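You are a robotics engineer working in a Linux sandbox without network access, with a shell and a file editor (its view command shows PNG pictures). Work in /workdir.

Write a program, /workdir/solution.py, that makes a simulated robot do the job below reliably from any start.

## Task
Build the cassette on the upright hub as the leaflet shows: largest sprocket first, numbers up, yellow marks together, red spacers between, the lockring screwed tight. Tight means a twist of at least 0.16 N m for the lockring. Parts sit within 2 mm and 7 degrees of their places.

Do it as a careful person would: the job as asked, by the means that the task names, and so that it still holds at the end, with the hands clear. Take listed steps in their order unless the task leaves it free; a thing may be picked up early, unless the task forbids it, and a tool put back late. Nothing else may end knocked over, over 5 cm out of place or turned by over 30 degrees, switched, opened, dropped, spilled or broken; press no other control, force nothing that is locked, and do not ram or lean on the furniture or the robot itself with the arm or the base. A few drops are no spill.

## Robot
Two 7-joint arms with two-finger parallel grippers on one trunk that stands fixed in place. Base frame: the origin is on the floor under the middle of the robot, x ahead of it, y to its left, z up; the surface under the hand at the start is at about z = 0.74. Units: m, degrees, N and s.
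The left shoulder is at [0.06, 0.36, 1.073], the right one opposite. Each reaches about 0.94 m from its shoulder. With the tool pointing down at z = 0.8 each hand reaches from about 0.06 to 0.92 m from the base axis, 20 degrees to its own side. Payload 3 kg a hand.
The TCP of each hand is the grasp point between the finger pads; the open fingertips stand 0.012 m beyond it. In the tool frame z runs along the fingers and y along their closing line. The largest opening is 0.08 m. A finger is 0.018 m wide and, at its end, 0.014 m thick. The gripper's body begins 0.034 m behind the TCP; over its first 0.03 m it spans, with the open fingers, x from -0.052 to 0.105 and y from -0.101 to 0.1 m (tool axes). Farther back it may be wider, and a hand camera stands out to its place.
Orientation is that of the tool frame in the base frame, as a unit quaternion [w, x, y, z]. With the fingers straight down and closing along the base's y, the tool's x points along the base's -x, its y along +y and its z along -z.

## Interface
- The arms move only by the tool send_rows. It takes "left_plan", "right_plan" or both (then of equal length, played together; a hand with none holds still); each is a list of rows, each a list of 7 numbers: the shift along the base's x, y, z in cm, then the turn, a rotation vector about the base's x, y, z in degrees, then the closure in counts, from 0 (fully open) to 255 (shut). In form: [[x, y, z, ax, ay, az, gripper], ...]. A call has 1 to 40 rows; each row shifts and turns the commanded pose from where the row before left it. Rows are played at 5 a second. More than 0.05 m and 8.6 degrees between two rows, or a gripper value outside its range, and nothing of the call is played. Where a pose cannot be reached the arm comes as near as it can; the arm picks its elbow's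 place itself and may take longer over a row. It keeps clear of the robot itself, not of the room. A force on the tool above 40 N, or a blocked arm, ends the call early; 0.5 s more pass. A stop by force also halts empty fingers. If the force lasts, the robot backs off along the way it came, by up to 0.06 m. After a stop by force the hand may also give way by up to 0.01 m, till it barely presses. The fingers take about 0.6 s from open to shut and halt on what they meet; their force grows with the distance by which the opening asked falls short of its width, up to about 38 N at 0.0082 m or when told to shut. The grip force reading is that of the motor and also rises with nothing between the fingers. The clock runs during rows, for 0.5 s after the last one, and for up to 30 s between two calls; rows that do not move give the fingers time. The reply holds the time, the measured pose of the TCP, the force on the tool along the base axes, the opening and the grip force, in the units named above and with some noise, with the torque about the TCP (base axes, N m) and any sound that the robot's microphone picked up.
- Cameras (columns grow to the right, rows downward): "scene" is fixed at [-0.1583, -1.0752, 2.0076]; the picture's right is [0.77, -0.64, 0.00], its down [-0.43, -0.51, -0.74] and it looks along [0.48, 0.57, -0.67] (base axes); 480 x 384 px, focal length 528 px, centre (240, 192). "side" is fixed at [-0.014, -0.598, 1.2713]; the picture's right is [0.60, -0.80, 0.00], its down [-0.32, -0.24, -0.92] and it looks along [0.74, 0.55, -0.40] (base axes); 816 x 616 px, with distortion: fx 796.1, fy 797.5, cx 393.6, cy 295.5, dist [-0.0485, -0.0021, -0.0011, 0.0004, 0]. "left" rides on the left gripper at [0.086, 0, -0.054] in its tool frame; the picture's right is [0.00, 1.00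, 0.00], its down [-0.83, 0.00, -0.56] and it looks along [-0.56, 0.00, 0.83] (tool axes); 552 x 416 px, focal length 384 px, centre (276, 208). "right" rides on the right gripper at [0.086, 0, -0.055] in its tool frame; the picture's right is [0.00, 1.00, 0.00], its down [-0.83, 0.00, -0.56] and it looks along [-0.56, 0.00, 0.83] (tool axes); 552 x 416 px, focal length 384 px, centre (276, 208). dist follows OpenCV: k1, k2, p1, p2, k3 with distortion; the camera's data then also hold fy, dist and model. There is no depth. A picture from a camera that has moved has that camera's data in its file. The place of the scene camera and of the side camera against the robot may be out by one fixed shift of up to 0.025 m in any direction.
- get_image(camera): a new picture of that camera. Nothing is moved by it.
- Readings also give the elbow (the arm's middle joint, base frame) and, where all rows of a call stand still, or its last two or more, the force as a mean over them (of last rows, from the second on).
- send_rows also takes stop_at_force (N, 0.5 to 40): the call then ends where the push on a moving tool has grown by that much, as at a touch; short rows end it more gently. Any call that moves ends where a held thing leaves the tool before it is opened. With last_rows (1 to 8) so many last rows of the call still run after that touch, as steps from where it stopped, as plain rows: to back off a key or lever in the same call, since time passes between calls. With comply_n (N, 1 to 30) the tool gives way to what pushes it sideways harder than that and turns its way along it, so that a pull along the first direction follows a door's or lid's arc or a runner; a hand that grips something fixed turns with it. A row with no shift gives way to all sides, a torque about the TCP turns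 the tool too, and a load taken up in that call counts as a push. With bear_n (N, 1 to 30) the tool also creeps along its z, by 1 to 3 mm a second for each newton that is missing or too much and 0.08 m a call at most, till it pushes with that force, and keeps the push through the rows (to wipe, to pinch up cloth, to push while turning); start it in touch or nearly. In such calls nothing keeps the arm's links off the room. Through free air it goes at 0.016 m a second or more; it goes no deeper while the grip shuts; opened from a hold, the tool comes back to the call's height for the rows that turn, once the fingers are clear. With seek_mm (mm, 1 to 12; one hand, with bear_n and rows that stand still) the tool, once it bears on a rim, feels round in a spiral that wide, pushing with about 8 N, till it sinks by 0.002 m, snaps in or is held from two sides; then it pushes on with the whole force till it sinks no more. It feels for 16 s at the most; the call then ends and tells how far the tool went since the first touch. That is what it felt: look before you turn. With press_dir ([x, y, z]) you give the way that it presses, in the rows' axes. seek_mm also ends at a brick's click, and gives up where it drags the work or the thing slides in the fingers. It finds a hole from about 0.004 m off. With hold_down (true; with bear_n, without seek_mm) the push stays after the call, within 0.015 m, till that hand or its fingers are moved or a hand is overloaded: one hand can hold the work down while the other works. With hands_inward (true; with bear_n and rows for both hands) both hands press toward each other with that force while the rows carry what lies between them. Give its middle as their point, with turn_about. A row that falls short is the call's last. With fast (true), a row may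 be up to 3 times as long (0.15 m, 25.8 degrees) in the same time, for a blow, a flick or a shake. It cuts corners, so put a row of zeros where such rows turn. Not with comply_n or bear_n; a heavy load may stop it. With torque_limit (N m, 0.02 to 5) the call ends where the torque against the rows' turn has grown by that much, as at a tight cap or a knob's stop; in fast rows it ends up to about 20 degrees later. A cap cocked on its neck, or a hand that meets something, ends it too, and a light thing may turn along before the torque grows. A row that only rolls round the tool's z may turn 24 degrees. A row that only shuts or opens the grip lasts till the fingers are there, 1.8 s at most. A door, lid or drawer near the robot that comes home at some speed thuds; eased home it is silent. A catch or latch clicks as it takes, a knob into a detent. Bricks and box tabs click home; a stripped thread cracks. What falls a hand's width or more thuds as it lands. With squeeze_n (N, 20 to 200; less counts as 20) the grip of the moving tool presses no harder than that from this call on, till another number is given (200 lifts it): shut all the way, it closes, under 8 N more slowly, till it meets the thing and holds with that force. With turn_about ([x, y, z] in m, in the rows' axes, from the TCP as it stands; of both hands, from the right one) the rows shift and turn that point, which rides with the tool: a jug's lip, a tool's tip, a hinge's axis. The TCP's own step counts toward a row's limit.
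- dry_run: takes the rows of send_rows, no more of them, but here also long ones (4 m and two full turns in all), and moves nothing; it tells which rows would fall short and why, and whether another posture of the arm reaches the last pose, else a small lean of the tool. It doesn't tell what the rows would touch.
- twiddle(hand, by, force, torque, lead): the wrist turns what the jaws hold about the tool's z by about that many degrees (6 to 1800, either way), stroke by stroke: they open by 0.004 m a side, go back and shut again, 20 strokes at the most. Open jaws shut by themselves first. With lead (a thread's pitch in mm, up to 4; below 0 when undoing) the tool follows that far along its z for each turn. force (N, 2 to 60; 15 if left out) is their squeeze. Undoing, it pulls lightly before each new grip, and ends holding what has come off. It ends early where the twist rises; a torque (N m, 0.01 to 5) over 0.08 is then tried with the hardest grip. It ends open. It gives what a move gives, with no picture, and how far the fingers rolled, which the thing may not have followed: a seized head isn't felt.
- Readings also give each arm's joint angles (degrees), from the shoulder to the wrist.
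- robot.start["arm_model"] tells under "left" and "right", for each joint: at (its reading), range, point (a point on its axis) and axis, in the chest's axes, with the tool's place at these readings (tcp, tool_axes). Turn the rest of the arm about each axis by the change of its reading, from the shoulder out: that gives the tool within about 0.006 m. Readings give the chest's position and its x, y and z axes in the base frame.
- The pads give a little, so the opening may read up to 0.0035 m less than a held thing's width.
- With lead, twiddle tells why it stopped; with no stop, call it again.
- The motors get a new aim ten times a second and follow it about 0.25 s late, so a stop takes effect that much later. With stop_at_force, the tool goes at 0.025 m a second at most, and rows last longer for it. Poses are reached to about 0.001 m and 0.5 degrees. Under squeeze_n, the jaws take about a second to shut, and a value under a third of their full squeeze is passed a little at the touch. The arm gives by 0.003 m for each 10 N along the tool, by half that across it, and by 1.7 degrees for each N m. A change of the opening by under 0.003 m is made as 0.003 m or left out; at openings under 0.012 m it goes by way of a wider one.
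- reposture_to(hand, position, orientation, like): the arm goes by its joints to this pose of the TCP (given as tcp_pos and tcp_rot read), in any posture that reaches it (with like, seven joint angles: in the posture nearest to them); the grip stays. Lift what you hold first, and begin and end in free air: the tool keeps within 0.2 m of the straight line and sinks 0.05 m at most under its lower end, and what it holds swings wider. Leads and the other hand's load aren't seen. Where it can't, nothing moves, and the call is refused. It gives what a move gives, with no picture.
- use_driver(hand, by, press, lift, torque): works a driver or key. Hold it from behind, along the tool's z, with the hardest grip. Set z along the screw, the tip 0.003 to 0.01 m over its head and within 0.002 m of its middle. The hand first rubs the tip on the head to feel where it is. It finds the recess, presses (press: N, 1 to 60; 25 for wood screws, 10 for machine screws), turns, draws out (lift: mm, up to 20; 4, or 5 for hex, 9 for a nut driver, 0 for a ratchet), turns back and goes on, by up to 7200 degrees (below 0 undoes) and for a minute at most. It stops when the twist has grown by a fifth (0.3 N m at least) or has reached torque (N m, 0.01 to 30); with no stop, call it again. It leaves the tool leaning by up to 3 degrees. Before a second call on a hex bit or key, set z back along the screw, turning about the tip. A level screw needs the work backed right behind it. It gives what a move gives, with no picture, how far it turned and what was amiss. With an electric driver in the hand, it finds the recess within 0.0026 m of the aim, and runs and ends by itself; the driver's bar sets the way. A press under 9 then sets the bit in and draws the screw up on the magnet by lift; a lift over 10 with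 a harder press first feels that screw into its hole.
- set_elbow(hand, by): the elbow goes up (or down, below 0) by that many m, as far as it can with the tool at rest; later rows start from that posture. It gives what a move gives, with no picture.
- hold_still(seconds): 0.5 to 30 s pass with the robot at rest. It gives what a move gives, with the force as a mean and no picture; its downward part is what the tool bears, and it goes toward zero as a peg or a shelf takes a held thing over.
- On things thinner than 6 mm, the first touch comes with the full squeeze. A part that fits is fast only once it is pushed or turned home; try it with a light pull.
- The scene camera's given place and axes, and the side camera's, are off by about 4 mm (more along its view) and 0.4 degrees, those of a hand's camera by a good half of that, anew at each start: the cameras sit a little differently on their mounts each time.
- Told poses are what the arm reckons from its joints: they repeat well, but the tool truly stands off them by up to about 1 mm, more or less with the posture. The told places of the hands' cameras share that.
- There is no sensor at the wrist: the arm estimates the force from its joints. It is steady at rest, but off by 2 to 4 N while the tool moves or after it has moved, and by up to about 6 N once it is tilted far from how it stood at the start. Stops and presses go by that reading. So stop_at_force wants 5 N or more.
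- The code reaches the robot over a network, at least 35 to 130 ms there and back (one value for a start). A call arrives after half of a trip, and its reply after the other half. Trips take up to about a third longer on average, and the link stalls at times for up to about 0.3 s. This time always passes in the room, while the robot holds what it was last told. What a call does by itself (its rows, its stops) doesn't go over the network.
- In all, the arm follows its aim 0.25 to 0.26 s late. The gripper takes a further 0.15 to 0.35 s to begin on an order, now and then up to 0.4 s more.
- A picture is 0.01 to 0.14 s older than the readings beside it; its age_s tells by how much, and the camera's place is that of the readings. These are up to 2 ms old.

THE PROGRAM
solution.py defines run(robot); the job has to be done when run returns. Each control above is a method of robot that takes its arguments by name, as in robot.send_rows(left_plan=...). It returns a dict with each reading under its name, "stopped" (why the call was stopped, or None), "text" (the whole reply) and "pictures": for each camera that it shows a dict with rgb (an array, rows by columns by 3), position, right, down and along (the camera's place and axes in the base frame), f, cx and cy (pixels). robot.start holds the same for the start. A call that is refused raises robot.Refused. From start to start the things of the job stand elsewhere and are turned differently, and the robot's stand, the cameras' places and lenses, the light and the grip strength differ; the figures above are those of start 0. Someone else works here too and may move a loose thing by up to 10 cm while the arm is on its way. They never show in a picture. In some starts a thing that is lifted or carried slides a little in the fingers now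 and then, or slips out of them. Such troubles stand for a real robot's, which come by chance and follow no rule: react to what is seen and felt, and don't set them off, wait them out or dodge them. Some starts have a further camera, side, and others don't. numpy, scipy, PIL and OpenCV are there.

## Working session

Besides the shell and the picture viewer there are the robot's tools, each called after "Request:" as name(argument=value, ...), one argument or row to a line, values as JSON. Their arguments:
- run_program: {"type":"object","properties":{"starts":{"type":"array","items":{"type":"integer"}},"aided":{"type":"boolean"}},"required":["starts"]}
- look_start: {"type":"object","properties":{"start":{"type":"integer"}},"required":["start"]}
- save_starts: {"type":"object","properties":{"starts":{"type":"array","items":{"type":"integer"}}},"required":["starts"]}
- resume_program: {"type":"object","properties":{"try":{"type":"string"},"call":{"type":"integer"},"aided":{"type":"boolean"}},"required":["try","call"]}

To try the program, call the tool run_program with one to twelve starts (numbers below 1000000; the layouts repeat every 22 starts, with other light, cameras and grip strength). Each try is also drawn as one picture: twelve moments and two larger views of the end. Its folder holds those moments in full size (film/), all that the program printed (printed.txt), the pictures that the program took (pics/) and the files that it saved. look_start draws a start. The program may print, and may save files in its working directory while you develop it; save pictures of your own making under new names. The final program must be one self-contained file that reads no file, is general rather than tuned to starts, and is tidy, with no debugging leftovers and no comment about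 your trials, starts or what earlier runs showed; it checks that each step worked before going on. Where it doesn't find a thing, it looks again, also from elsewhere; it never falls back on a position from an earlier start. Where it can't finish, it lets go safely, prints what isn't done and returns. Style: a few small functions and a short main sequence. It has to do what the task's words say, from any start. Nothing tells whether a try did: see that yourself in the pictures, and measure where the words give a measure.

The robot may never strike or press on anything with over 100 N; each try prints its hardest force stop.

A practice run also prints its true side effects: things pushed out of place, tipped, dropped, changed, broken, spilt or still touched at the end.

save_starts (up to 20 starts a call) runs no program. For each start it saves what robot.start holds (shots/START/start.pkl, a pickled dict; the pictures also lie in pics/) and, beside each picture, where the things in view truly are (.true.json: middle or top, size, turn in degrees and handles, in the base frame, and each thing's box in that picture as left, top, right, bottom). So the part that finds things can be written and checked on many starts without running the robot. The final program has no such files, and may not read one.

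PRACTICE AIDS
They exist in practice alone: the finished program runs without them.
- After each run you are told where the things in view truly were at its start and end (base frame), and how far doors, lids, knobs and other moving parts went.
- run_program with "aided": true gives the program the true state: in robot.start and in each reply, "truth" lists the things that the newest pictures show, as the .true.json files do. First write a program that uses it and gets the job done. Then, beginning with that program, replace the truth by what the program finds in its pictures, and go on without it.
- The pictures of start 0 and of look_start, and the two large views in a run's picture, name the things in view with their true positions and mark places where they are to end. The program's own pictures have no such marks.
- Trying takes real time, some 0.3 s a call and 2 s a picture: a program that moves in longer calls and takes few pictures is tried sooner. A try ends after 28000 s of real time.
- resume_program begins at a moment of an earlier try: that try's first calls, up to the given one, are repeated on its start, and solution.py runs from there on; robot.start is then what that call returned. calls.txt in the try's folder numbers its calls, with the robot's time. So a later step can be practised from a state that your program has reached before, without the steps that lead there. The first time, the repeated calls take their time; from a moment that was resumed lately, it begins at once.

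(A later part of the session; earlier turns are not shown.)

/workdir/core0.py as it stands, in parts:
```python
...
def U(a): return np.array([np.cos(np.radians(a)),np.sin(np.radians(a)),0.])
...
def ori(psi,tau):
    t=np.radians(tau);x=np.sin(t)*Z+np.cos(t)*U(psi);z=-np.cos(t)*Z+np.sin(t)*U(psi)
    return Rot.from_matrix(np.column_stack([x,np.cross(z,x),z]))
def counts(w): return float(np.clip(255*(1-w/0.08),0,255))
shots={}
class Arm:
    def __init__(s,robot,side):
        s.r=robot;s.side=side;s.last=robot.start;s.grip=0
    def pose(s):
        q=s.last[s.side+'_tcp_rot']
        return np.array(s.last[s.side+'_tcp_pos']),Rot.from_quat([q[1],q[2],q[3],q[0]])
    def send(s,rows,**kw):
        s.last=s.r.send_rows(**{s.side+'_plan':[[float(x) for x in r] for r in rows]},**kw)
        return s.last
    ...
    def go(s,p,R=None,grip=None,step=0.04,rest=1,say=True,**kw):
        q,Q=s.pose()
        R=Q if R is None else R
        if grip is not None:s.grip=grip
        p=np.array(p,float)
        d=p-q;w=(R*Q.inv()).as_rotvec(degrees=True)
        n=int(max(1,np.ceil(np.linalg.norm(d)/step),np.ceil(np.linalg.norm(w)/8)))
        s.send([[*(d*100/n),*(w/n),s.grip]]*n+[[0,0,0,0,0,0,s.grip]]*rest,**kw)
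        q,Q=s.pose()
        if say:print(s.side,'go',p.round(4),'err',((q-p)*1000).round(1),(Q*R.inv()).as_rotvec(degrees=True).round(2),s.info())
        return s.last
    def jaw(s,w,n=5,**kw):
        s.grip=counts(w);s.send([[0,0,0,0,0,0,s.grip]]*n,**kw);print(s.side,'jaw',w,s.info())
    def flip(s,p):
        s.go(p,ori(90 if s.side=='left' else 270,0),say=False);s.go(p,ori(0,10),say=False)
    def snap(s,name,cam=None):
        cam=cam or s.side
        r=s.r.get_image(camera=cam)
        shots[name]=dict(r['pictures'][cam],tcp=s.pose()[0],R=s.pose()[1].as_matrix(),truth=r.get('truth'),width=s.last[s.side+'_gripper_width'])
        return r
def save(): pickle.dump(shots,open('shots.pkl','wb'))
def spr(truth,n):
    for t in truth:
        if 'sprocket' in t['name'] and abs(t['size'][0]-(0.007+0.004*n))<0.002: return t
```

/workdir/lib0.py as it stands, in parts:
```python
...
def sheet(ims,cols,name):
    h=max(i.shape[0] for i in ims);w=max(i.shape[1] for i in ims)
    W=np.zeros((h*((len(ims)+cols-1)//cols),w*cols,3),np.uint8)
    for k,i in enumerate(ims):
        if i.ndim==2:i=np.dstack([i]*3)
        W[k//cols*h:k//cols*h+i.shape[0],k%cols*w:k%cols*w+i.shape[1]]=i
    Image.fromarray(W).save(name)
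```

View /workdir/v/a.png

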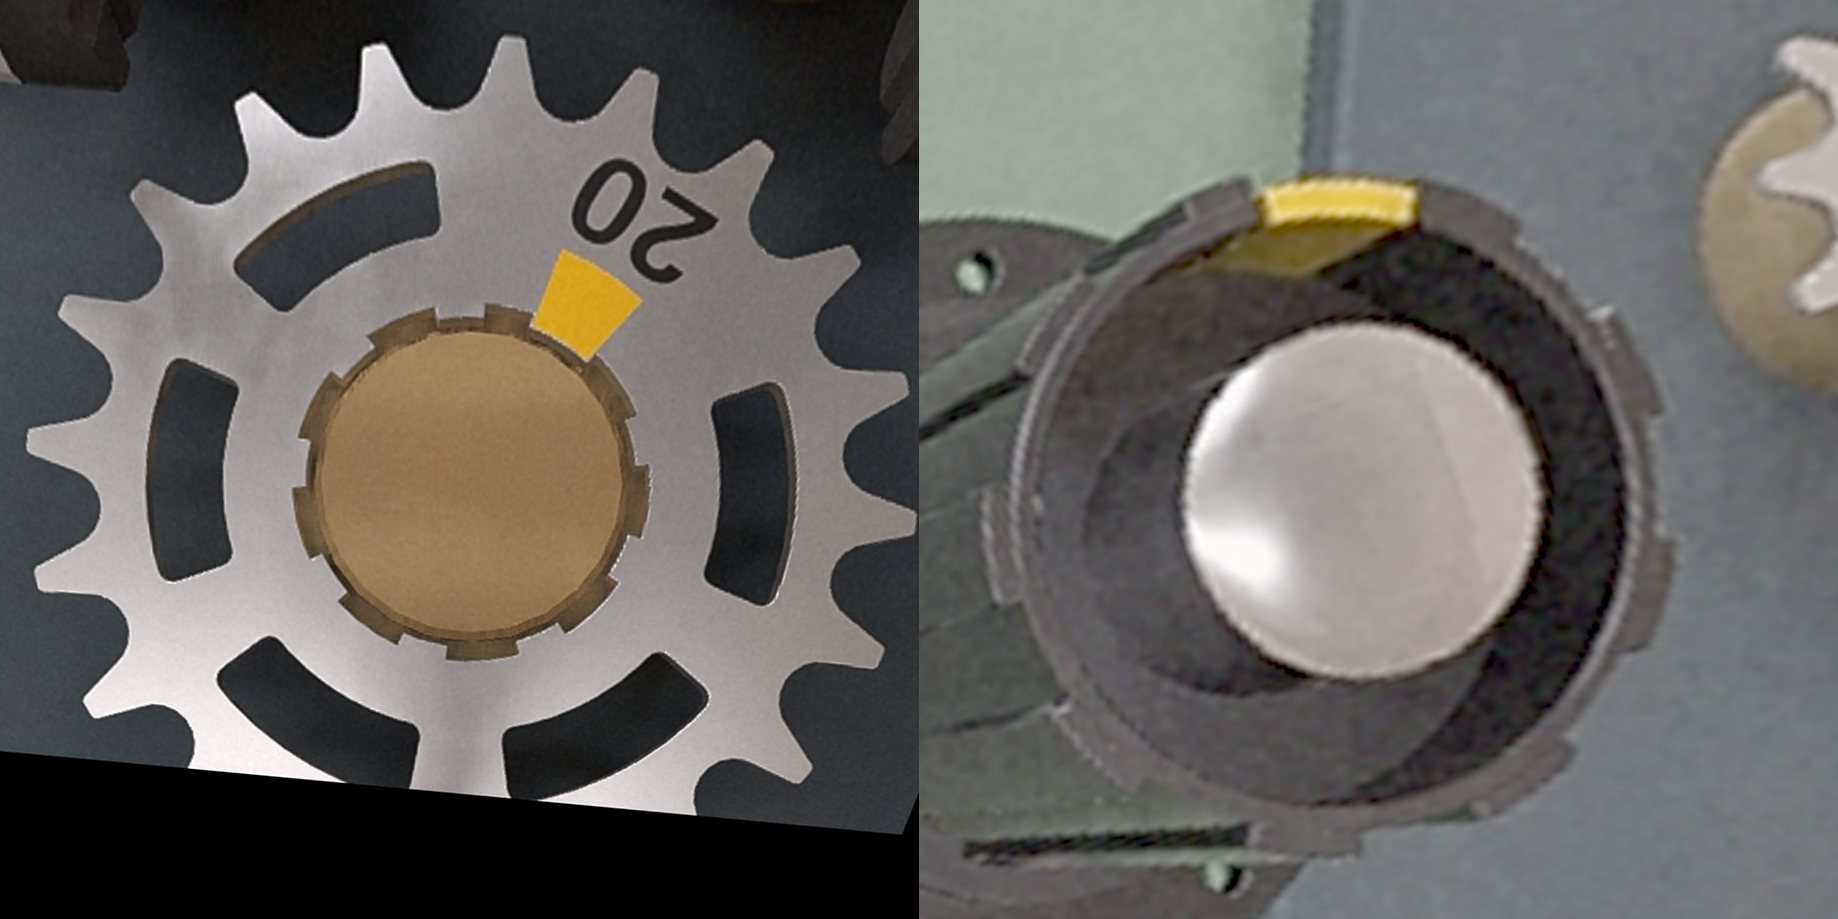

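```bash
cd /workdir; cat > shapefit.py <<'EOF'
from lib0 import *
from scipy.optimize import least_squares
from scipy.ndimage import map_coordinates, gaussian_filter
np.set_printoptions(suppress=True,linewidth=160,precision=3)
def rot2(a): return np.array([[np.cos(a),-np.sin(a)],[np.sin(a),np.cos(a)]])
def outline(n,P):
    """mm; mark along +x"""
    r0,beta,add,wt,win,wout,wang,rt,rs,ta,tm=P
    Rp=6.35/np.sin(np.pi/n);pts=[];nrm=[];kind=[]
    h=np.pi/n
    a=np.radians(np.linspace(8,beta,4)); p=[np.c_[Rp-r0*np.cos(a),r0*np.sin(a)]];q=[np.c_[np.cos(a),-np.sin(a)]]
    A=p[0][-1];B=rot2(h)@np.array([Rp+add,-wt]);d=(B-A)/np.linalg.norm(B-A)
    p.append(A+np.outer([.25,.5,.75],B-A));q.append(np.tile([d[1],-d[0]],(3,1)))
    p.append([rot2(h)@np.array([Rp+add,-0.3])]);q.append([[np.cos(h),np.sin(h)]])
    p=np.vstack(p);q=np.vstack(q);p=np.vstack([p,p*[1,-1]]);q=np.vstack([q,q*[1,-1]])
    for k in range(n):
        M=rot2(np.pi/2+2*h*k);pts.append(p@M.T);nrm.append(q@M.T)
    def arc(r,a0,a1,m,s):
        a=np.radians(np.linspace(a0,a1,m));u=np.c_[np.cos(a),np.sin(a)];pts.append(r*u);nrm.append(s*u)
    def rad(a,r0_,r1_,m,s):
        a=np.radians(a);u=np.array([np.cos(a),np.sin(a)]);pts.append(np.outer(np.linspace(r0_,r1_,m),u));nrm.append(np.tile(s*np.array([-u[1],u[0]]),(m,1)))
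    if n>=20:
        for c in range(60,360,60):
            arc(win,c-16,c+16,8,1);arc(Rp-wout,c-17,c+17,10,-1)
            rad(c-wang,win+2,Rp-wout-2,4,1);rad(c+wang,win+2,Rp-wout-2,4,-1)
    for k in range(9):
        w=tm if k==0 else ta
        arc(rt,40*k-4,40*k+4,3,-1);arc(rs,40*k+15,40*k+25,3,-1)
        rad(40*k-w,(rt+rs)/2,(rt+rs)/2,1,-1);rad(40*k+w,(rt+rs)/2,(rt+rs)/2,1,1)
    p=np.vstack(pts);q=np.vstack(nrm)
    return np.c_[p,0*p[:,0]]/1000,np.c_[q,0*q[:,0]]
def proj(p,X):
    D=X-p['position'];w=D@p['along'];return np.c_[p['cx']+p['f']*(D@p['right'])/w,p['cy']+p['f']*(D@p['down'])/w]
def place(x,pts,nr):
    R=Rot.from_euler('zxy',x[3:6]).as_matrix();return pts@R.T+x[:3],nr@R.T
def measure(p,g,X,N,rng):
    uv=proj(p,X);T=np.cross([0,0,1],N);t=proj(p,X+T*1e-4)-uv;t/=np.linalg.norm(t,axis=1)[:,None]
    n=np.c_[t[:,1],-t[:,0]];n*=np.sign(np.sum(n*(proj(p,X+N*1e-4)-uv),1))[:,None]
    s=np.arange(-rng-1,rng+1.01,.25);S=uv[:,None]+n[:,None]*s[None,:,None]
    I=map_coordinates(g,[S[...,1],S[...,0]],order=1,mode='nearest');G=(I[:,:-4]-I[:,4:]);s=s[2:-2]
    k=np.clip(G.argmax(1),2,len(s)-3);i=np.arange(len(k));a,b,c=G[i,k-2],G[i,k],G[i,k+2]
    off=s[k]+0.5*np.clip(0.5*(a-c)/(a-2*b+c-1e-9),-1,1)
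    V=p['position']-X;V/=np.linalg.norm(V,axis=1)[:,None]
    ok=(b>6)&(np.sum(V*N,1)<0.05)&(uv.min(1)>4)&(uv[:,0]<547)&(uv[:,1]<411)
    return uv+n*off[:,None],n,ok
if __name__=='__main__':
    s=pickle.load(open('runs/003_start0/shots.pkl','rb'))
    pos={28:(.845,.318,-73),26:(.816,-.369,-97),24:(.817,-.209,-99),22:(.832,.158,-73),20:(.686,-.218,-122),18:(.714,.25,-109),16:(.691,-.358,-122),14:(.706,.138,-126),12:(.722,.355,-93)}
    P=np.array([4,60,3,1.1,25,9,21,16.3,17.6,8,11.5])
    for n,(x,y,a) in pos.items():
        p=s[f's{n}']['pictures'];g=gaussian_filter(p['rgb'].astype(float).mean(2),.6)
        X=np.array([x,y,.776,np.radians(a-90),0,0]);Q=P.copy()
        for it,rng in enumerate([6,5,4,3,3,2,2,2,1.5,1.5]):
            E,nn,ok=measure(p,g,*place(X,*outline(n,Q)),rng)
            def res(v):
                Q2=v[6:] if it>3 else Q
                r=np.sum((proj(p,place(v[:6],*outline(n,Q2))[0])-E)*nn,1)[ok]
                return np.r_[r,(v[6:]-P)*0.01,v[4:6]*(1000 if it<4 else 1),(v[2]-.776)*(1e4 if it<2 else 0), (v[6]-4)*30]
            o=least_squares(res,np.r_[X,Q],loss='cauchy',f_scale=.3 if it>2 else 1,x_scale=np.r_[[1e-3]*3,[1e-2]*3,[1]*len(P)]);X=o.x[:6];Q=o.x[6:]
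        print(n,X[:3]*1000,np.degrees(X[3:]),Q.round(2),ok.sum(),np.median(abs(o.fun)).round(3))
EOF
python3 shapefit.py
```

```text
28 [845.289 318.551 777.683] [-163.224    0.197    0.163] [ 4.   60.89  3.25  0.96 24.53  9.76 20.85 16.3  17.53 12.03 12.2 ] 394 0.09
26 [ 813.304 -369.231  777.326] [-186.944    0.076   -0.046] [ 4.   67.89  3.31  0.98 24.49  9.7  20.9  16.31 17.56  4.36 11.96] 375 0.084
24 [ 813.97  -209.663  776.906] [-188.707    0.037    0.015] [ 4.   65.76  3.31  1.06 24.5   9.7  20.86 16.28 17.52  4.38 12.18] 350 0.086
22 [832.711 159.073 777.287] [-163.056    0.163    0.227] [ 4.   69.3   3.27  1.09 24.48  9.76 20.84 16.33 17.5  12.17 12.33] 318 0.086
20 [ 683.164 -218.508  777.592] [-212.336    0.145   -0.058] [ 4.   74.26  3.29  1.19 24.47  8.69 20.82 16.22 17.56  4.13 11.99] 334 0.096
18 [714.577 249.843 777.887] [-199.596    0.353    0.256] [ 4.   76.01  3.25  1.22 25.    9.   21.   16.22 17.52  4.18 12.27] 234 0.083
16 [ 688.299 -358.083  777.953] [-212.106    0.124   -0.063] [ 4.   64.01  3.27  1.37 25.    9.   21.   16.27 17.54  4.11 11.9 ] 206 0.092
14 [706.104 138.394 777.509] [-215.831    0.293    0.175] [ 4.   65.07  3.29  1.48 25.    9.   21.   16.15 17.5   4.19 12.24] 178 0.091
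12 [722.547 355.862 778.126] [-183.551    0.336    0.102] [ 4.   64.99  3.25  1.68 25.    9.   21.   16.15 17.43  4.33 12.16] 153 0.091
```

```bash
cd /workdir; cat > e2.py <<'EOF'
def view(arm,target,dist,psi,tau):
    R=ori(psi,tau)
    along=R.apply([-0.5614,0,0.8275]);cam=np.array(target)-along*dist
    return arm.go(cam-R.apply([0.086,0,-0.054]),R,say=False)
def run(robot):
    L,Rr=Arm(robot,'left'),Arm(robot,'right')
    for arm,c,sg in ((L,[.714,.25,.776],1),(Rr,[.686,-.218,.776],-1)):
        for i,(psi,tau,d) in enumerate([(180,-10,.16),(180,25,.14),(135,10,.2),(90,-10,.14),(90,25,.16),(45,10,.13),(0,-10,.16),(0,30,.14),(0,12,.22),(-15,12,.13)]):
            view(arm,c,d,psi*sg,tau);arm.snap(f'{arm.side}{i}')
        for j,(psi,tau,d) in enumerate([(0,12,.13),(0,25,.13),(45,20,.13),(-20,12,.16)]):
            arm.go([.68,sg*.15,1.0],say=False) if j==0 else None
            view(arm,[.767,-.014,.9],d,psi*sg,tau);arm.snap(f'{arm.side}hub{j}')
        arm.go([.6,sg*.3,1.0],say=False)
    Rr.go([.72,-.014,.95],ori(0,12))
    p0,R0=Rr.pose();tot=np.zeros(6)
    for st in [(0,0,0,0,0,0)]*2+[(.2,0,0,0,0,0)]*5+[(-.2,0,0,0,0,0)]*5+[(0,.3,0,0,0,0)]*4+[(0,-.3,0,0,0,0)]*4+[(0,0,-1,0,0,0)]*6+[(0,0,-5,0,0,0)]*3+[(0,0,0,0,0,.3)]*3+[(0,0,0,0,0,-.3)]*3:
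        tot+=st
        Rr.send([[st[0]/10,st[1]/10,st[2]/10,*st[3:],0],[0]*7])
        p,R=Rr.pose();print(tot.round(1),'err',((p-p0)*1000-tot[:3]).round(1),((R*R0.inv()).as_rotvec(degrees=True)-tot[3:]).round(2),Rr.last['right_wrist_force'])
    save()
EOF
cat core0.py e2.py > solution.py
```

```text
(no output)
```

Request:
run_program(
  starts=[0],
)

```text
start 0: the program ran to its end; ended at 101 s after 96 calls; force stops 0; side effects: none; picture: runs/005_start0/film.png
truly, at the start (base frame, m): cassette sprocket middle [0.845, 0.318, 0.775], turned -73.0 degrees; cassette sprocket middle [0.832, 0.158, 0.775], turned -73.0 degrees; cassette sprocket middle [0.722, 0.355, 0.775], turned -93.0 degrees; cassette sprocket middle [0.714, 0.25, 0.775], turned -109.0 degrees; cassette sprocket middle [0.706, 0.138, 0.775], turned -126.0 degrees; spacer ring middle [0.624, 0.357, 0.775], turned -94.0 degrees; spacer ring middle [0.618, 0.282, 0.775], turned -94.0 degrees; spacer ring middle [0.613, 0.208, 0.775], turned -94.0 degrees; spacer ring middle [0.607, 0.133, 0.775], turned -94.0 degrees; cassette sprocket middle [0.817, -0.209, 0.775], turned -99.0 degrees; cassette sprocket middle [0.816, -0.369, 0.775], turned -97.0 degrees; cassette sprocket middle [0.686, -0.218, 0.775], turned -122.0 degrees; cassette sprocket middle [0.691, -0.358, 0.775], turned -122.0 degrees; spacer ring middle [0.595, -0.175, 0.775], turned -90.0 degrees; spacer ring middle [0.594, -0.25, 0.775], turned -90.0 degrees; spacer ring middle [0.593, -0.325, 0.775], turned -90.0 degrees
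truly, at the end (base frame, m): cassette sprocket middle [0.845, 0.318, 0.775], turned -73.0 degrees; cassette sprocket middle [0.832, 0.158, 0.775], turned -73.0 degrees; cassette sprocket middle [0.722, 0.355, 0.775], turned -93.0 degrees; cassette sprocket middle [0.714, 0.25, 0.775], turned -109.0 degrees; cassette sprocket middle [0.706, 0.138, 0.775], turned -126.0 degrees; spacer ring middle [0.624, 0.357, 0.775], turned -94.0 degrees; spacer ring middle [0.618, 0.282, 0.775], turned -94.0 degrees; spacer ring middle [0.613, 0.208, 0.775], turned -94.0 degrees; spacer ring middle [0.607, 0.133, 0.775], turned -94.0 degrees; cassette sprocket middle [0.817, -0.209, 0.775], turned -99.0 degrees; cassette sprocket middle [0.816, -0.369, 0.775], turned -97.0 degrees; cassette sprocket middle [0.686, -0.218, 0.775], turned -122.0 degrees; cassette sprocket middle [0.691, -0.358, 0.775], turned -122.0 degrees; spacer ring middle [0.595, -0.175, 0.775], turned -90.0 degrees; spacer ring middle [0.594, -0.25, 0.775], turned -90.0 degrees; spacer ring middle [0.593, -0.325, 0.775], turned -90.0 degrees
  -0.5  0.9] [0.11 0.11 0.01] [1.1, 0.0, -0.5]
[1. 0. 0. 0. 0. 0.] err [-0.5  0.   0.3] [0.11 0.11 0.01] [1.4, -0.3, -1.0]
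[0.8 0.  0.  0.  0.  0. ] err [-0.3 -0.1  0.3] [0.11 0.11 0.01] [1.4, -0.2, -0.8]
[0.6 0.  0.  0.  0.  0. ] err [-0.1 -0.1  0.3] [0.11 0.11 0.01] [1.4, -0.3, -1.0]
[0.4 0.  0.  0.  0.  0. ] err [ 0.1 -0.1  0.3] [0.11 0.11 0.01] [1.4, -0.1, -1.0]
[0.2 0.  0.  0.  0.  0. ] err [-0.9 -0.3  0.4] [0.11 0.   0.01] [1.3, -0.4, -0.7]
[0. 0. 0. 0. 0. 0.] err [-0.7 -0.3  0.2] [0.11 0.11 0.01] [1.4, -0.4, -0.7]
[0.  0.3 0.  0.  0.  0. ] err [-0.7 -0.6  0.3] [0.11 0.11 0.01] [1.4, -0.4, -0.7]
[0.  0.6 0.  0.  0.  0. ] err [-0.  -0.1  0.3] [0.11 0.11 0.01] [1.5, -0.7, -0.6]
[0.  0.9 0.  0.  0.  0. ] err [-0.  -0.4  0.4] [0.11 0.11 0.01] [1.5, -0.5, -0.5]
[0.  1.2 0.  0.  0.  0. ] err [-0.  -0.7  0.4] [0.11 0.11 0.01] [1.5, -0.5, -0.5]
[0.  0.9 0.  0.  0.  0. ] err [-0.  -0.4  0.4] [0.11 0.11 0.01] [1.4, -0.6, -0.5]
[0.  0.6 0.  0.  0.  0. ] err [-0.  -0.1  0.4] [0.11 0.11 0.01] [1.4, -0.5, -0.4]
[0.  0.3 0.  0.  0.  0. ] err [-0.   0.2  0.4] [0.11 0.11 0.01] [1.4, -0.5, -0.5]
[ 0. -0.  0.  0.  0.  0.] err [-0.6 -0.2  0.3] [0.11 0.11 0.01] [1.2, -0.6, -0.5]
[ 0. -0. -1.  0.  0.  0.] err [-0.7 -0.1  0.2] [0.11 0.11 0.01] [1.4, -0.4, -0.6]
[ 0. -0. -2.  0.  0.  0.] err [-0.7 -0.2  0.1] [0.11 0.11 0.01] [1.2, -0.3, -0.2]
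[ 0. -0. -3.  0.  0.  0.] err [-0.9 -0.2  0.1] [0.11 0.11 0.01] [1.3, -0.5, -0.2]
[ 0. -0. -4.  0.  0.  0.] err [-0.9 -0.1  0.2] [0.11 0.11 0.01] [1.1, -0.5, -0.4]
[ 0. -0. -5.  0.  0.  0.] err [-0.9 -0.2  0.4] [0.11 0.11 0.01] [1.0, -0.5, -0.4]
[ 0. -0. -6.  0.  0.  0.] err [-0.9 -0.2  0.4] [0.11 0.11 0.01] [1.4, -0.5, -0.3]
[  0.  -0. -11.   0.   0.   0.] err [-0.9 -0.2 -0. ] [0.11 0.11 0.01] [1.6, 0.3, 0.3]
[  0.  -0. -16.   0.   0.   0.] err [-0.6 -0.1  0.8] [0.11 0.11 0.01] [1.5, 0.0, 0.4]
[  0.  -0. -21.   0.   0.   0.] err [-0.6 -0.3  0.9] [0.11 0.   0.01] [0.6, -0.5, -0.4]
[  0.   -0.  -21.    0.    0.    0.3] err [-0.6 -0.4  0.7] [ 0.11  0.11 -0.29] [0.5, -0.5, -0.5]
[  0.   -0.  -21.    0.    0.    0.6] err [-0.6 -0.4  0.7] [ 0.07  0.   -0.13] [0.6, -0.3, -0.5]
[  0.   -0.  -21.    0.    0.    0.9] err [-0.6 -0.3  0.7] [0.12 0.   0.15] [0.7, 0.2, -0.2]
[  0.   -0.  -21.    0.    0.    0.6] err [-0.6 -0.4  0.7] [ 0.18  0.   -0.12] [0.6, -0.1, -0.2]
[  0.   -0.  -21.    0.    0.    0.3] err [-0.6 -0.3  0.7] [0.18 0.   0.18] [0.5, 0.0, -0.3]
[  0.  -0. -21.   0.   0.  -0.] err [-0.6 -0.3  0.7] [0.11 0.   0.01] [0.6, -0.1, -0.4]
```

```bash
cd /workdir; head -8 runs/005_start0/printed.txt | cut -c1-150; cat > cal0.py <<'EOF'
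from shapefit import *
import shapefit
def outline2(n):
    Rp=6.35/np.sin(np.pi/n);h=np.pi/n
    wt={18:1.25,20:1.17}[n]
    p,q=outline(n,[4,66,3.28,wt,24.5,8.7,20.85,16.25,17.53,8,12])
    k=np.hypot(p[:,0],p[:,1])>0.02
    return p[k],q[k]
s=pickle.load(open('runs/005_start0/shots.pkl','rb'))
def corrected(p,x):
    Rc=np.column_stack([p['right'],p['down'],p['along']]);R=Rc@Rot.from_rotvec(x[3:6]).as_matrix()
    return dict(p,position=p['position']+Rc@x[:3],right=R[:,0],down=R[:,1],along=R[:,2])
for side,n,c in (('left',18,(.714,.25,-199.5)),('right',20,(.686,-.218,-212.3))):
    pts,nr=outline2(n);obs=[]
    for i in range(10):
        p=s[f'{side}{i}'];g=gaussian_filter(p['rgb'].astype(float).mean(2),.6)
        X=np.array([c[0],c[1],.776,np.radians(c[2]),0,0])
        for it,rng in enumerate([9,8,6,5,4,3,3,2,2,1.5]):
            E,nn,ok=measure(p,g,*place(X,pts,nr),rng)
            o=least_squares(lambda v:np.r_[np.sum((proj(p,place(v,pts,nr)[0])-E)*nn,1)[ok],v[4:6]*(1000 if it<4 else 1),(v[2]-.776)*(1e4 if it<2 else 0)],X,loss='cauchy',f_scale=.3 if it>3 else 2,x_scale=[1e-3]*3+[1e-2]*3);X=o.x
        print(side,i,X[:3]*1000,np.degrees(X[3:]),ok.sum(),np.median(abs(o.fun)).round(3))
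        obs.append((p,E,nn,ok,X))
    def res(v):
        return np.concatenate([np.sum((proj(corrected(p,v[6:]),place(v[:6],pts,nr)[0])-E)*nn,1)[ok] for p,E,nn,ok,_ in obs])
    o=least_squares(res,np.r_[X,np.zeros(6)],loss='cauchy',f_scale=.5,x_scale=([1e-3]*3+[1e-2]*3)*2)
    print('pose',o.x[:3]*1000,np.degrees(o.x[3:6]),'cam',o.x[6:9]*1000,np.degrees(o.x[9:]),np.median(abs(o.fun)))
    for p,E,nn,ok,X in obs:
        oo=least_squares(lambda v:np.sum((proj(corrected(p,o.x[6:]),place(v,pts,nr)[0])-E)*nn,1)[ok],X,loss='cauchy',f_scale=.3,x_scale=[1e-3]*3+[1e-2]*3)
        print('   ',(oo.x-o.x[:6])[:3]*1000,np.degrees(oo.x-o.x[:6])[3:])
    pickle.dump(o.x[6:],open(f'cal_{side}0.pkl','wb'))
sheet([s[f'{k}hub{j}']['rgb'] for k in ('left','right') for j in range(4)],4,'v/a.png')
EOF
python3 cal0.py
```

```text
right go [ 0.72  -0.014  0.95 ] err [ 0.5  0.7 -0.3] [-0.11  0.07 -0.01] F [0.6, 0.2, -0.5] T [0.01, 0.06, -0.02] w 0.0802 ff 0.0 
[0. 0. 0. 0. 0. 0.] err [ 0.   0.1 -0.2] [0.11 0.   0.01] [1.1, 0.4, -0.6]
[0. 0. 0. 0. 0. 0.] err [ 0.   0.1 -0.2] [0.11 0.   0.01] [1.2, 0.3, -0.6]
[0.2 0.  0.  0.  0.  0. ] err [-0.4 -0.5  0.9] [0.11 0.11 0.01] [1.0, 0.0, -0.6]
[0.4 0.  0.  0.  0.  0. ] err [-0.6 -0.5  0.8] [0.11 0.11 0.01] [1.2, 0.0, -0.6]
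[0.6 0.  0.  0.  0.  0. ] err [-0.8 -0.5  0.9] [0.11 0.11 0.01] [1.0, 0.0, -0.6]
[0.8 0.  0.  0.  0.  0. ] err [-1.  -0.5  0.9] [0.11 0.11 0.01] [1.1, 0.0, -0.5]
[1. 0. 0. 0. 0. 0.] err [-0.5  0.   0.3] [0.11 0.11 0.01] [1.4, -0.3, -1.0]
left 0 [713.822 249.971 777.774] [-199.604    0.199    0.177] 168 0.087
left 1 [714.839 250.323 777.755] [-199.586    0.41     0.261] 256 0.123
left 2 [715.251 250.157 778.421] [-199.569    0.245    0.435] 180 0.11
left 3 [715.544 250.003 777.822] [-199.547    0.154   -0.104] 172 0.095
left 4 [715.637 249.185 777.51 ] [-199.629    0.402    0.163] 252 0.106
left 5 [715.567 248.851 777.886] [-199.542    0.008   -0.067] 191 0.101
left 6 [715.551 248.443 777.561] [-199.49    -0.291   -0.179] 168 0.083
left 7 [715.084 249.946 777.949] [-199.474    0.03    -0.091] 288 0.136
left 8 [715.298 248.765 778.372] [-199.525   -0.346   -0.429] 179 0.112
left 9 [714.698 248.476 778.102] [-199.557   -0.191   -0.184] 204 0.101
pose [714.757 249.382 776.55 ] [-199.352   -0.079    0.019] cam [-1.187 -0.558  1.295] [-0.096  0.122 -0.219] 0.2609644177052566
    [-0.256 -0.258  0.086] [-0.01   0.213  0.063]
    [-0.025  0.055 -0.127] [0.002 0.572 0.148]
    [0.179 0.019 0.594] [0.031 0.27  0.332]
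    [-0.109 -0.05   0.123] [ 0.047  0.138 -0.057]
    [ 0.033 -0.114 -0.367] [-0.042  0.383  0.059]
    [ 0.026 -0.034  0.009] [ 0.059  0.003 -0.033]
    [ 0.101 -0.081 -0.116] [ 0.103 -0.146 -0.104]
    [0.56  1.454 0.082] [ 0.104  0.002 -0.015]
    [0.237 0.116 0.554] [ 0.076 -0.295 -0.354]
    [0.012 0.017 0.224] [ 0.043 -0.116 -0.103]
right 0 [ 682.45  -218.456  776.586] [-212.371    0.031   -0.038] 252 0.108
right 1 [ 683.683 -218.358  778.405] [-212.37     0.098   -0.123] 380 0.125
right 2 [ 684.853 -220.166  777.697] [-212.416    0.099    0.059] 276 0.092
right 3 [ 687.555 -220.622  776.668] [-212.228    0.115    0.019] 263 0.11
right 4 [ 686.983 -219.941  778.565] [-212.343    0.027    0.125] 360 0.106
right 5 [ 688.686 -218.566  777.472] [-212.427    0.13     0.108] 291 0.118
right 6 [ 688.978 -216.384  776.838] [-212.437   -0.019    0.143] 257 0.109
right 7 [ 687.918 -217.298  778.01 ] [-212.494    0.045    0.101] 400 0.133
right 8 [ 688.832 -215.777  778.02 ] [-212.38     0.08    -0.021] 277 0.114
right 9 [ 688.198 -215.459  777.627] [-212.377    0.011    0.223] 312 0.121
pose [ 685.937 -217.33   776.146] [-212.462    0.063    0.127] cam [0.635 1.965 2.485] [-0.     0.18   0.114] 0.3356640866910695
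    [-0.343  0.     0.016] [ 0.134  0.176 -0.165]
    [0.081 0.05  0.118] [ 0.009  0.23  -0.25 ]
    [-0.001  0.051  0.09 ] [0.016 0.185 0.082]
    [ 0.565 -0.142  0.119] [0.279 0.053 0.1  ]
    [-0.072 -0.268  0.276] [ 0.036 -0.035  0.194]
    [ 0.019  0.002 -0.135] [ 0.004 -0.082  0.129]
    [-0.099 -0.191  0.282] [ 0.069 -0.291  0.016]
    [-0.166 -1.038 -0.467] [-0.132 -0.206 -0.025]
    [0.138 0.226 0.315] [ 0.044 -0.192 -0.148]
    [-0.149  0.174 -0.08 ] [ 0.047 -0.254  0.044]
```

```bash
cd /workdir; cat > vis0.py <<'EOF'
import cv2
from scipy.ndimage import map_coordinates
def turn_z(a): return Rot.from_euler('z',a,degrees=True)
class View:
    def __init__(self,pic,mount):
        self.told=np.array(pic['position'],float),Rot.from_matrix(np.column_stack([pic['right'],pic['down'],pic['along']]))
        self.f=pic['f'];self.mid=np.array([pic['cx'],pic['cy']])-0.5
        self.rgb=np.asarray(pic['rgb'],np.float32)
        self.grey=cv2.GaussianBlur(self.rgb.mean(2),(0,0),0.6)
        self.set_mount(mount)
    def set_mount(self,mount):
        at,R=self.told
        self.at=at+R.apply(mount[:3]);self.axes=(R*Rot.from_rotvec(mount[3:6])).as_matrix()
    def project(self,X):
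        c=(X-self.at)@self.axes
        return self.mid+self.f*c[...,:2]/np.maximum(c[...,2:],1e-3)
    def slope(self,X,n):
        c=(X-self.at)@self.axes
        return (self.f/c[:,2:]*np.c_[n,-np.sum(n*c[:,:2],1)/c[:,2]])@self.axes.T
def pitch_radius(n): return 0.00635/np.sin(np.pi/n)
def sprocket_outline(n):
    rp=pitch_radius(n);tip=rp+0.0033;b=np.radians(66)
    a=np.radians([10,30,50]);run=np.array([0.5,1.7,2.9,4.1])*1e-3
    p=np.vstack([np.c_[rp-0.004*np.cos(a),0.004*np.sin(a),0*a],
        np.array([rp-0.004*np.cos(b),0.004*np.sin(b),0])+np.outer(run,[np.sin(b),np.cos(b),0]),tip*U(180/n-0.3/tip*0.057)])
    q=np.vstack([np.c_[np.cos(a),-np.sin(a),0*a],np.tile([np.cos(b),-np.sin(b),0],(4,1)),U(180/n)])
    p,q=np.vstack([p,p*[1,-1,1]]),np.vstack([q,q*[1,-1,1]])
    P=[turn_z(90+360*k/n).apply(p) for k in range(n)];Q=[turn_z(90+360*k/n).apply(q) for k in range(n)]
    def arc(r,a0,a1,m,s):
        u=np.array([U(a) for a in np.linspace(a0,a1,m)]);P.append(r*u);Q.append(s*u)
    if n>=20:
        out=rp-(0.0097 if n>20 else 0.0087)
        for c in range(60,360,60):
            arc(0.0245,c-16,c+16,8,1);arc(out,c-17,c+17,10,-1)
            for s in (-1,1):
                P.append(np.outer(np.linspace(0.0265,out-0.002,4),U(c+s*20.85)));Q.append(np.tile(U(c+s*20.85-s*90),(4,1)))
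    return np.vstack(P),np.vstack(Q)
def find_edges(view,pts,nrm,pose,reach):
    at,R=pose;X=at+R.apply(pts);N=R.apply(nrm);uv=view.project(X)
    t=view.project(X+1e-4*np.cross(R.apply(Z),N))-uv
    n=np.c_[-t[:,1],t[:,0]]/np.linalg.norm(t,axis=1,keepdims=True)
    n*=np.sign(np.sum(n*(view.project(X+1e-4*N)-uv),1))[:,None]
    s=np.arange(-reach-1,reach+1.01,0.25);S=uv[:,None]+n[:,None]*s[:,None]
    I=map_coordinates(view.grey,[S[...,1],S[...,0]],order=1,mode='nearest');G=I[:,:-4]-I[:,4:]
    k=G[:,2:-2].argmax(1)+2;i=np.arange(len(k));a,b,c=G[i,k-2],G[i,k],G[i,k+2]
    off=s[k+2]+0.5*np.clip(0.5*(a-c)/(a-2*b+c-1e-9),-1,1)
    V=view.at-X
    h,w=view.grey.shape
    seen=(np.sum(V*N,1)<0.05*np.linalg.norm(V,axis=1))&(uv.min(1)>4)&(uv[:,0]<w-5)&(uv[:,1]<h-5)
    ok=seen&(b>5)
    return X[ok],n[ok],off[ok],seen.sum()
def fit(view,model,pose,sigma,reaches=(6,5,4,3,2,2,1.5,1.5),bias=0.):
    pts,nrm=model;at,R=pose;moved=np.zeros(6);sigma=np.array(sigma,float)
    for reach in reaches:
        X,n,off,seen=find_edges(view,pts,nrm,(at,R),reach);off=off-bias
        g=view.slope(X,n);J=np.c_[g,np.cross(X-at,g)];d=np.zeros(6);scale=0.2*reach
        for _ in range(4):
            w=1/(1+((off-J@d)/scale)**2)/scale**2
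            d=np.linalg.solve(J.T@(J*w[:,None])+np.diag(sigma**-2),J.T@(w*off)-moved/sigma**2)
        moved+=d;at=at+d[:3];R=Rot.from_rotvec(d[3:])*R
    return (at,R),np.sum(abs(off-J@d)<0.5)/max(seen,1)
def calibrate(views,model,poses,pose):
    pts,nrm=model;obs=[]
    for v,p in zip(views,poses):
        X,n,off,_=find_edges(v,pts,nrm,p,1.5)
        obs.append((p[1].inv().apply(X-p[0]),n,np.sum(v.project(X)*n,1)+off))
    def res(x):
        out=[]
        for v,(L,n,e) in zip(views,obs):
            v.set_mount(x[:6]);X=pose[0]+x[6:9]+(turn_z(np.degrees(x[9]))*pose[1]).apply(L)
            out.append(np.sum(v.project(X)*n,1)+x[10]-e)
        return np.concatenate(out)
    from scipy.optimize import least_squares
    o=least_squares(res,np.zeros(11),loss='soft_l1',f_scale=.3,x_scale=[1e-3]*3+[1e-2]*3+[1e-3]*3+[1e-2,1])
    return o.x,np.median(abs(res(o.x)))
def show(p): return f"{(p[0]*1000).round(2)} {p[1].as_euler('zxy',degrees=True).round(2)}"
EOF
cat > t1.py <<'EOF'
exec(open('core0.py').read());exec(open('vis0.py').read())
s=pickle.load(open('runs/005_start0/shots.pkl','rb'))
for side,n,c in (('left',18,(.714,.25,-199.5)),('right',20,(.686,-.218,-212.3))):
  for use in (range(10),[0,1,2,3,4,5,6,8,9]):
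    m=sprocket_outline(n);p0=(np.array([c[0],c[1],.776]),turn_z(c[2]))
    V=[View(s[f'{side}{i}'],np.zeros(6)) for i in use]
    P=[]
    for v in V:
        p,q=fit(v,m,p0,[.01,.01,1e-4,1e-4,1e-4,.1],(12,10,8,6));p,q=fit(v,m,p,[.01,.01,.01,.1,.1,.1]);P.append(p)
    x,r=calibrate(V,m,P,p0);print(side,(x[:3]*1000).round(2),np.degrees(x[3:6]).round(2),(p0[0]+x[6:9]).round(4),x[10].round(3),r.round(3))
    for v,p in zip(V,P):
        v.set_mount(x[:6]);p1=(p0[0]+x[6:9],p0[1]);p1,q=fit(v,m,p1,[.01,.01,.01,.1,.1,.1],bias=x[10]);print('   ',show(p1),q.round(2))
EOF
python3 t1.py
```

```text
left [-1.08 -0.48  0.87] [-0.03  0.02 -0.31] [0.7148 0.2494 0.7767] 0.153 0.293
    [714.46 249.17 776.71] [160.69   0.07   0.05] 1.0
    [714.76 249.5  776.52] [160.73   0.39   0.08] 1.0
    [715.01 249.35 776.98] [160.77   0.06   0.31] 1.0
    [714.69 249.41 776.81] [160.74   0.04   0.04] 1.0
    [714.82 249.22 776.18] [160.7    0.23   0.13] 1.0
    [714.84 249.33 776.73] [160.78  -0.07   0.05] 1.0
    [714.94 249.26 776.55] [160.8   -0.13  -0.08] 1.0
    [715.26 250.78 776.76] [160.82   0.06  -0.05] 1.0
    [714.92 249.45 776.91] [160.76  -0.13  -0.16] 1.0
    [714.76 249.35 776.92] [160.77  -0.15   0.  ] 1.0
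left [-1.2  -0.59  1.11] [-0.03  0.05 -0.2 ] [0.7147 0.2494 0.7765] 0.113 0.225
    [714.54 249.11 776.54] [160.62   0.16   0.06] 1.0
    [714.71 249.43 776.35] [160.62   0.43   0.09] 1.0
    [714.96 249.33 776.88] [160.68   0.13   0.26] 1.0
    [714.63 249.34 776.63] [160.68   0.03  -0.03] 1.0
    [714.77 249.27 776.02] [160.59   0.23   0.1 ] 1.0
    [714.79 249.38 776.53] [160.69  -0.12   0.02] 1.0
    [714.87 249.32 776.38] [160.74  -0.23  -0.07] 1.0
    [714.94 249.49 776.82] [160.67  -0.22  -0.18] 1.0
    [714.78 249.42 776.72] [160.67  -0.22   0.02] 1.0
right [0.65 1.92 2.4 ] [0.06 0.09 0.13] [ 0.6859 -0.2174  0.7761] 0.075 0.362
    [ 685.58 -217.36  776.1 ] [147.64   0.21  -0.08] 1.0
    [ 686.01 -217.3   776.19] [147.55   0.24  -0.12] 1.0
    [ 685.96 -217.3   776.12] [147.52   0.29   0.12] 1.0
    [ 686.53 -217.55  776.27] [147.79   0.12   0.21] 1.0
    [ 685.9  -217.59  776.3 ] [147.55   0.02   0.27] 1.0
    [ 686.01 -217.33  776.  ] [147.51  -0.02   0.25] 1.0
    [ 685.85 -217.49  776.38] [147.59  -0.24   0.2 ] 1.0
    [ 685.78 -218.35  775.58] [147.38  -0.05   0.11] 0.99
    [ 686.03 -217.04  776.24] [147.58  -0.11   0.15] 1.0
    [ 685.81 -217.13  776.02] [147.56  -0.15   0.21] 1.0
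right [0.77 1.94 2.44] [0.06 0.07 0.04] [ 0.6859 -0.2173  0.7761] 0.056 0.3
    [ 685.61 -217.29  776.11] [147.69   0.13  -0.07] 1.0
    [ 686.03 -217.22  776.19] [147.63   0.21  -0.12] 1.0
    [ 685.94 -217.25  776.14] [147.59   0.23   0.1 ] 1.0
    [ 686.45 -217.51  776.27] [147.84   0.11   0.13] 1.0
    [ 685.83 -217.57  776.3 ] [147.64   0.01   0.25] 1.0
    [ 685.93 -217.37  775.98] [147.58   0.01   0.21] 1.0
    [ 685.82 -217.56  776.38] [147.64  -0.16   0.19] 1.0
    [ 686.01 -217.1   776.27] [147.65  -0.06   0.11] 1.0
    [ 685.8  -217.21  776.01] [147.64  -0.11   0.21] 1.0
```

```bash
cd /workdir; python3 - <<'EOF'
s=open('core0.py').read()
s=s.replace("s.last=robot.start;s.grip=0\n","s.last=robot.start;s.grip=0;s.cmd=s.pose()\n")
s=s.replace("""        q,Q=s.pose()
        R=Q if R is None else R""","""        q,Q=s.cmd
        R=Q if R is None else R""")
s=s.replace("""        q,Q=s.pose()
        if say:""","""        q,Q=s.pose()
        s.cmd=(p,R)
        if s.last['stopped'] or np.linalg.norm(q-p)>0.01:
            s.cmd=(q,Q);print(s.last['text'].split('clock')[0][:300],'|',s.last['text'].split('chest axes')[1][60:400])
        if say:""")
s+='''
MOUNT0={'left':np.r_[np.array([-1.2,-0.59,1.11])/1000,np.radians([-0.03,0.05,-0.2])],'right':np.r_[np.array([0.77,1.94,2.44])/1000,np.radians([0.06,0.07,0.04])]}
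POS0={28:(.845,.318,-73),26:(.816,-.369,-97),24:(.817,-.209,-99),22:(.832,.158,-73),20:(.686,-.218,-122),18:(.714,.25,-109),16:(.691,-.358,-122),14:(.706,.138,-126),12:(.722,.355,-93)}
def view(arm,target,dist,psi,tau):
    R=ori(psi,tau)
    along=R.apply([-0.5614,0,0.8275]);cam=np.array(target)-along*dist
    return arm.go(cam-R.apply([0.086,0,-0.054]),R,say=False)
def meas(arm,n,pose,name,reaches=(10,8,6,5,4,3,2,2,1.5,1.5)):
    r=arm.snap(name);v=View(shots[name],MOUNT0[arm.side])
    p,q=fit(v,sprocket_outline(n),pose,[.01,.01,.003,.05,.05,.1],reaches,bias=.1)
    t=spr(r['truth'],n) if r.get('truth') else None
    print('   ',name,show(p),round(q,2),t and (t['centre'],t['yaw'],t['tilt']))
    return p
def locate(arm,n,tau=5):
    x,y,a=POS0[n];p=(np.array([x,y,.776]),turn_z(a-90))
    view(arm,p[0],.15,0,tau)
    return meas(arm,n,p,f'{n}loc')
def yaw(p): return p[1].as_euler('zxy',degrees=True)[0]
'''
open('core0.py','w').write(s)
EOF
cat > e3.py <<'EOF'
def windows(arm,n,off):
    print('=== windows',n)
    p=locate(arm,n,0);psi=yaw(p)+180+off;R=ori(psi,0)
    top=np.r_[p[0][:2],.776+.012]
    arm.go(top+Z*.02,R,grip=counts(.052));arm.go(top+Z*.003,rest=3);meas(arm,n,p,f'{n}a')
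    arm.go(top-Z*.006,step=.002,stop_at_force=6);p=meas(arm,n,p,f'{n}b')
    if not arm.last['stopped']:
        arm.jaw(0,n=8);p=meas(arm,n,p,f'{n}c')
        arm.go(top+Z*.014,step=.004);p=meas(arm,n,(p[0]+Z*.02,p[1]),f'{n}d')
        arm.go(top-Z*.0055,step=.004);arm.jaw(.052)
    arm.go(top+Z*.06,step=.01)
def gap(arm,n):
    print('=== gap',n)
    p=locate(arm,n);rp=pitch_radius(n)
    a=min([yaw(p)+90+360*k/n for k in range(-n,n)],key=lambda a:abs((a-135+180)%360-180))
    psi=a+45-180;R=ori(psi,0)
    corner=p[0]+U(a)*(rp-0.001);corner[2]=.776
    w=2*abs((corner-p[0])@U(psi+90))
    tcp=corner-U(psi)*.009-U(psi+90)*w/2+Z*.012
    print(a,psi,w)
    arm.go(tcp+Z*.02,R,grip=counts(w));arm.go(tcp+Z*.002,rest=3);meas(arm,n,p,f'{n}a')
    for k,dz in enumerate((0,-.0015,-.003,-.005)):
        arm.go(tcp+Z*dz,step=.001);p=meas(arm,n,p,f'{n}{"bcde"[k]}')
    arm.go(tcp+Z*.06,step=.01)
def run(robot):
    L,Rr=Arm(robot,'left'),Arm(robot,'right')
    L.flip([0.6,0.3,1.0]);Rr.flip([0.6,-0.3,1.0])
    windows(L,28,30-360)
    gap(Rr,24)
    windows(Rr,26,-30)
    save()
EOF
cat core0.py vis0.py e3.py > solution.py
```

```text
(no output)
```

Request:
run_program(
  starts=[0],
  aided=true,
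)

```text
start 0: the program ran to its end; ended at 44 s after 34 calls; force stops 0; side effects: none; picture: runs/006_start0/film.png
truly, at the start (base frame, m): cassette sprocket middle [0.845, 0.318, 0.775], turned -73.0 degrees; cassette sprocket middle [0.832, 0.158, 0.775], turned -73.0 degrees; cassette sprocket middle [0.722, 0.355, 0.775], turned -93.0 degrees; cassette sprocket middle [0.714, 0.25, 0.775], turned -109.0 degrees; cassette sprocket middle [0.706, 0.138, 0.775], turned -126.0 degrees; spacer ring middle [0.624, 0.357, 0.775], turned -94.0 degrees; spacer ring middle [0.618, 0.282, 0.775], turned -94.0 degrees; spacer ring middle [0.613, 0.208, 0.775], turned -94.0 degrees; spacer ring middle [0.607, 0.133, 0.775], turned -94.0 degrees; cassette sprocket middle [0.817, -0.209, 0.775], turned -99.0 degrees; cassette sprocket middle [0.816, -0.369, 0.775], turned -97.0 degrees; cassette sprocket middle [0.686, -0.218, 0.775], turned -122.0 degrees; cassette sprocket middle [0.691, -0.358, 0.775], turned -122.0 degrees; spacer ring middle [0.595, -0.175, 0.775], turned -90.0 degrees; spacer ring middle [0.594, -0.25, 0.775], turned -90.0 degrees; spacer ring middle [0.593, -0.325, 0.775], turned -90.0 degrees
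truly, at the end (base frame, m): cassette sprocket middle [0.845, 0.318, 0.775], turned -73.0 degrees; cassette sprocket middle [0.832, 0.158, 0.775], turned -73.0 degrees; cassette sprocket middle [0.722, 0.355, 0.775], turned -93.0 degrees; cassette sprocket middle [0.714, 0.25, 0.775], turned -109.0 degrees; cassette sprocket middle [0.706, 0.138, 0.775], turned -126.0 degrees; spacer ring middle [0.624, 0.357, 0.775], turned -94.0 degrees; spacer ring middle [0.618, 0.282, 0.775], turned -94.0 degrees; spacer ring middle [0.613, 0.208, 0.775], turned -94.0 degrees; spacer ring middle [0.607, 0.133, 0.775], turned -94.0 degrees; cassette sprocket middle [0.817, -0.209, 0.775], turned -98.0 degrees; cassette sprocket middle [0.816, -0.369, 0.775], turned -97.0 degrees; cassette sprocket middle [0.686, -0.218, 0.775], turned -122.0 degrees; cassette sprocket middle [0.691, -0.358, 0.775], turned -122.0 degrees; spacer ring middle [0.595, -0.175, 0.775], turned -90.0 degrees; spacer ring middle [0.594, -0.25, 0.775], turned -90.0 degrees; spacer ring middle [0.593, -0.325, 0.775], turned -90.0 degrees
F [0.7, 0.6, 1.1] T [0.15, 0.13, 0.07] w 0.0669 ff 0.0 
right go [ 0.7747 -0.2132  0.79  ] err [-0.2  0.1  1. ] [ 0.12 -0.11 -0.02] F [0.9, 0.6, -0.5] T [-0.02, 0.11, -0.05] w 0.0669 ff 0.0 
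    24a [ 816.89 -208.41  775.85] [171.34  -0.11   0.18] 0.94 ([0.817, -0.209, 0.775], -99.0, 0)
right go [ 0.7747 -0.2132  0.788 ] err [-0.3 -0.1  0.9] [ 0.12 -0.11 -0.02] F [0.8, 0.8, -0.4] T [-0.02, 0.12, -0.04] w 0.0669 ff 0.1 
    24b [ 817.06 -208.42  775.73] [171.33  -0.1    0.16] 0.94 ([0.817, -0.209, 0.775], -99.0, 0)
right go [ 0.7747 -0.2132  0.7865] err [0.1 0.1 1.3] [ 0.13 -0.22 -0.02] F [1.0, 0.3, 0.2] T [0.03, 0.17, 0.02] w 0.0669 ff 0.2 
    24c [ 817.09 -208.36  775.65] [171.33   0.01   0.01] 0.91 ([0.817, -0.209, 0.775], -99.0, 0)
right go [ 0.7747 -0.2132  0.785 ] err [-0.1 -0.1  0.8] [ 0.13 -0.22 -0.02] F [0.5, 0.4, 0.4] T [0.05, 0.13, 0.01] w 0.0669 ff 0.1 
    24d [ 816.76 -208.64  778.55] [171.29   0.87  -7.73] 0.92 ([0.817, -0.209, 0.778], -98.0, 8)
right go [ 0.7747 -0.2132  0.783 ] err [-0.1 -0.1  1.1] [ 0.13 -0.22 -0.02] F [0.7, 0.2, 0.1] T [0.09, 0.2, -0.02] w 0.0669 ff 0.0 
    24e [ 816.06 -208.36  780.46] [171.25   1.61 -14.85] 0.89 ([0.816, -0.209, 0.78], -98.0, 15)
right go [ 0.7747 -0.2132  0.848 ] err [ 0.2 -0.3  0.9] [ 0.13 -0.22 -0.02] F [0.1, -0.1, -0.2] T [0.05, -0.05, -0.05] w 0.0669 ff 0.1 
=== windows 26
    26loc [ 816.06 -368.27  775.99] [173.12  -0.17   0.17] 1.0 ([0.816, -0.369, 0.775], -97.0, 0)
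right go [ 0.8161 -0.3683  0.808 ] err [ 0.4 -0.9  1.4] [ 0.07 -0.15 -0.46] F [0.8, -0.4, 0.6] T [0.14, 0.09, 0.05] w 0.0521 ff 0.1 
right go [ 0.8161 -0.3683  0.791 ] err [ 0.3 -0.6  0.4] [ 0.07 -0.14 -0.32] F [1.5, -1.1, 1.0] T [0.37, 0.27, -0.06] w 0.0521 ff 0.1 
    26a [ 816.07 -368.45  775.86] [173.08   0.02   0.23] 0.78 ([0.816, -0.369, 0.775], -97.0, 0)
 | d in row 6 (right hand): the force on the tool changed by as much as was asked; the commanded pose now lies on the row's line, as far along as the tool got
right go [ 0.8161 -0.3683  0.782 ] err [ 0.6 -0.5  6.1] [ 0.    0.   -0.32] F [1.2, -1.2, 0.7] T [0.35, 0.17, 0.0] w 0.0521 ff 0.0 stopped in row 6 (right hand): the force on the tool changed by as much as was asked; the commanded pose now lies on the row's line, as far along as the tool got
    26b [ 816.11 -368.55  775.78] [173.12   0.01   0.2 ] 0.73 ([0.816, -0.369, 0.775], -97.0, 0)
right go [ 0.8161 -0.3683  0.848 ] err [ 0.2 -0.1 -0.2] [ 0.07 -0.15  0.  ] F [0.9, -0.4, -0.4] T [0.07, 0.15, 0.02] w 0.0521 ff 0.1
```

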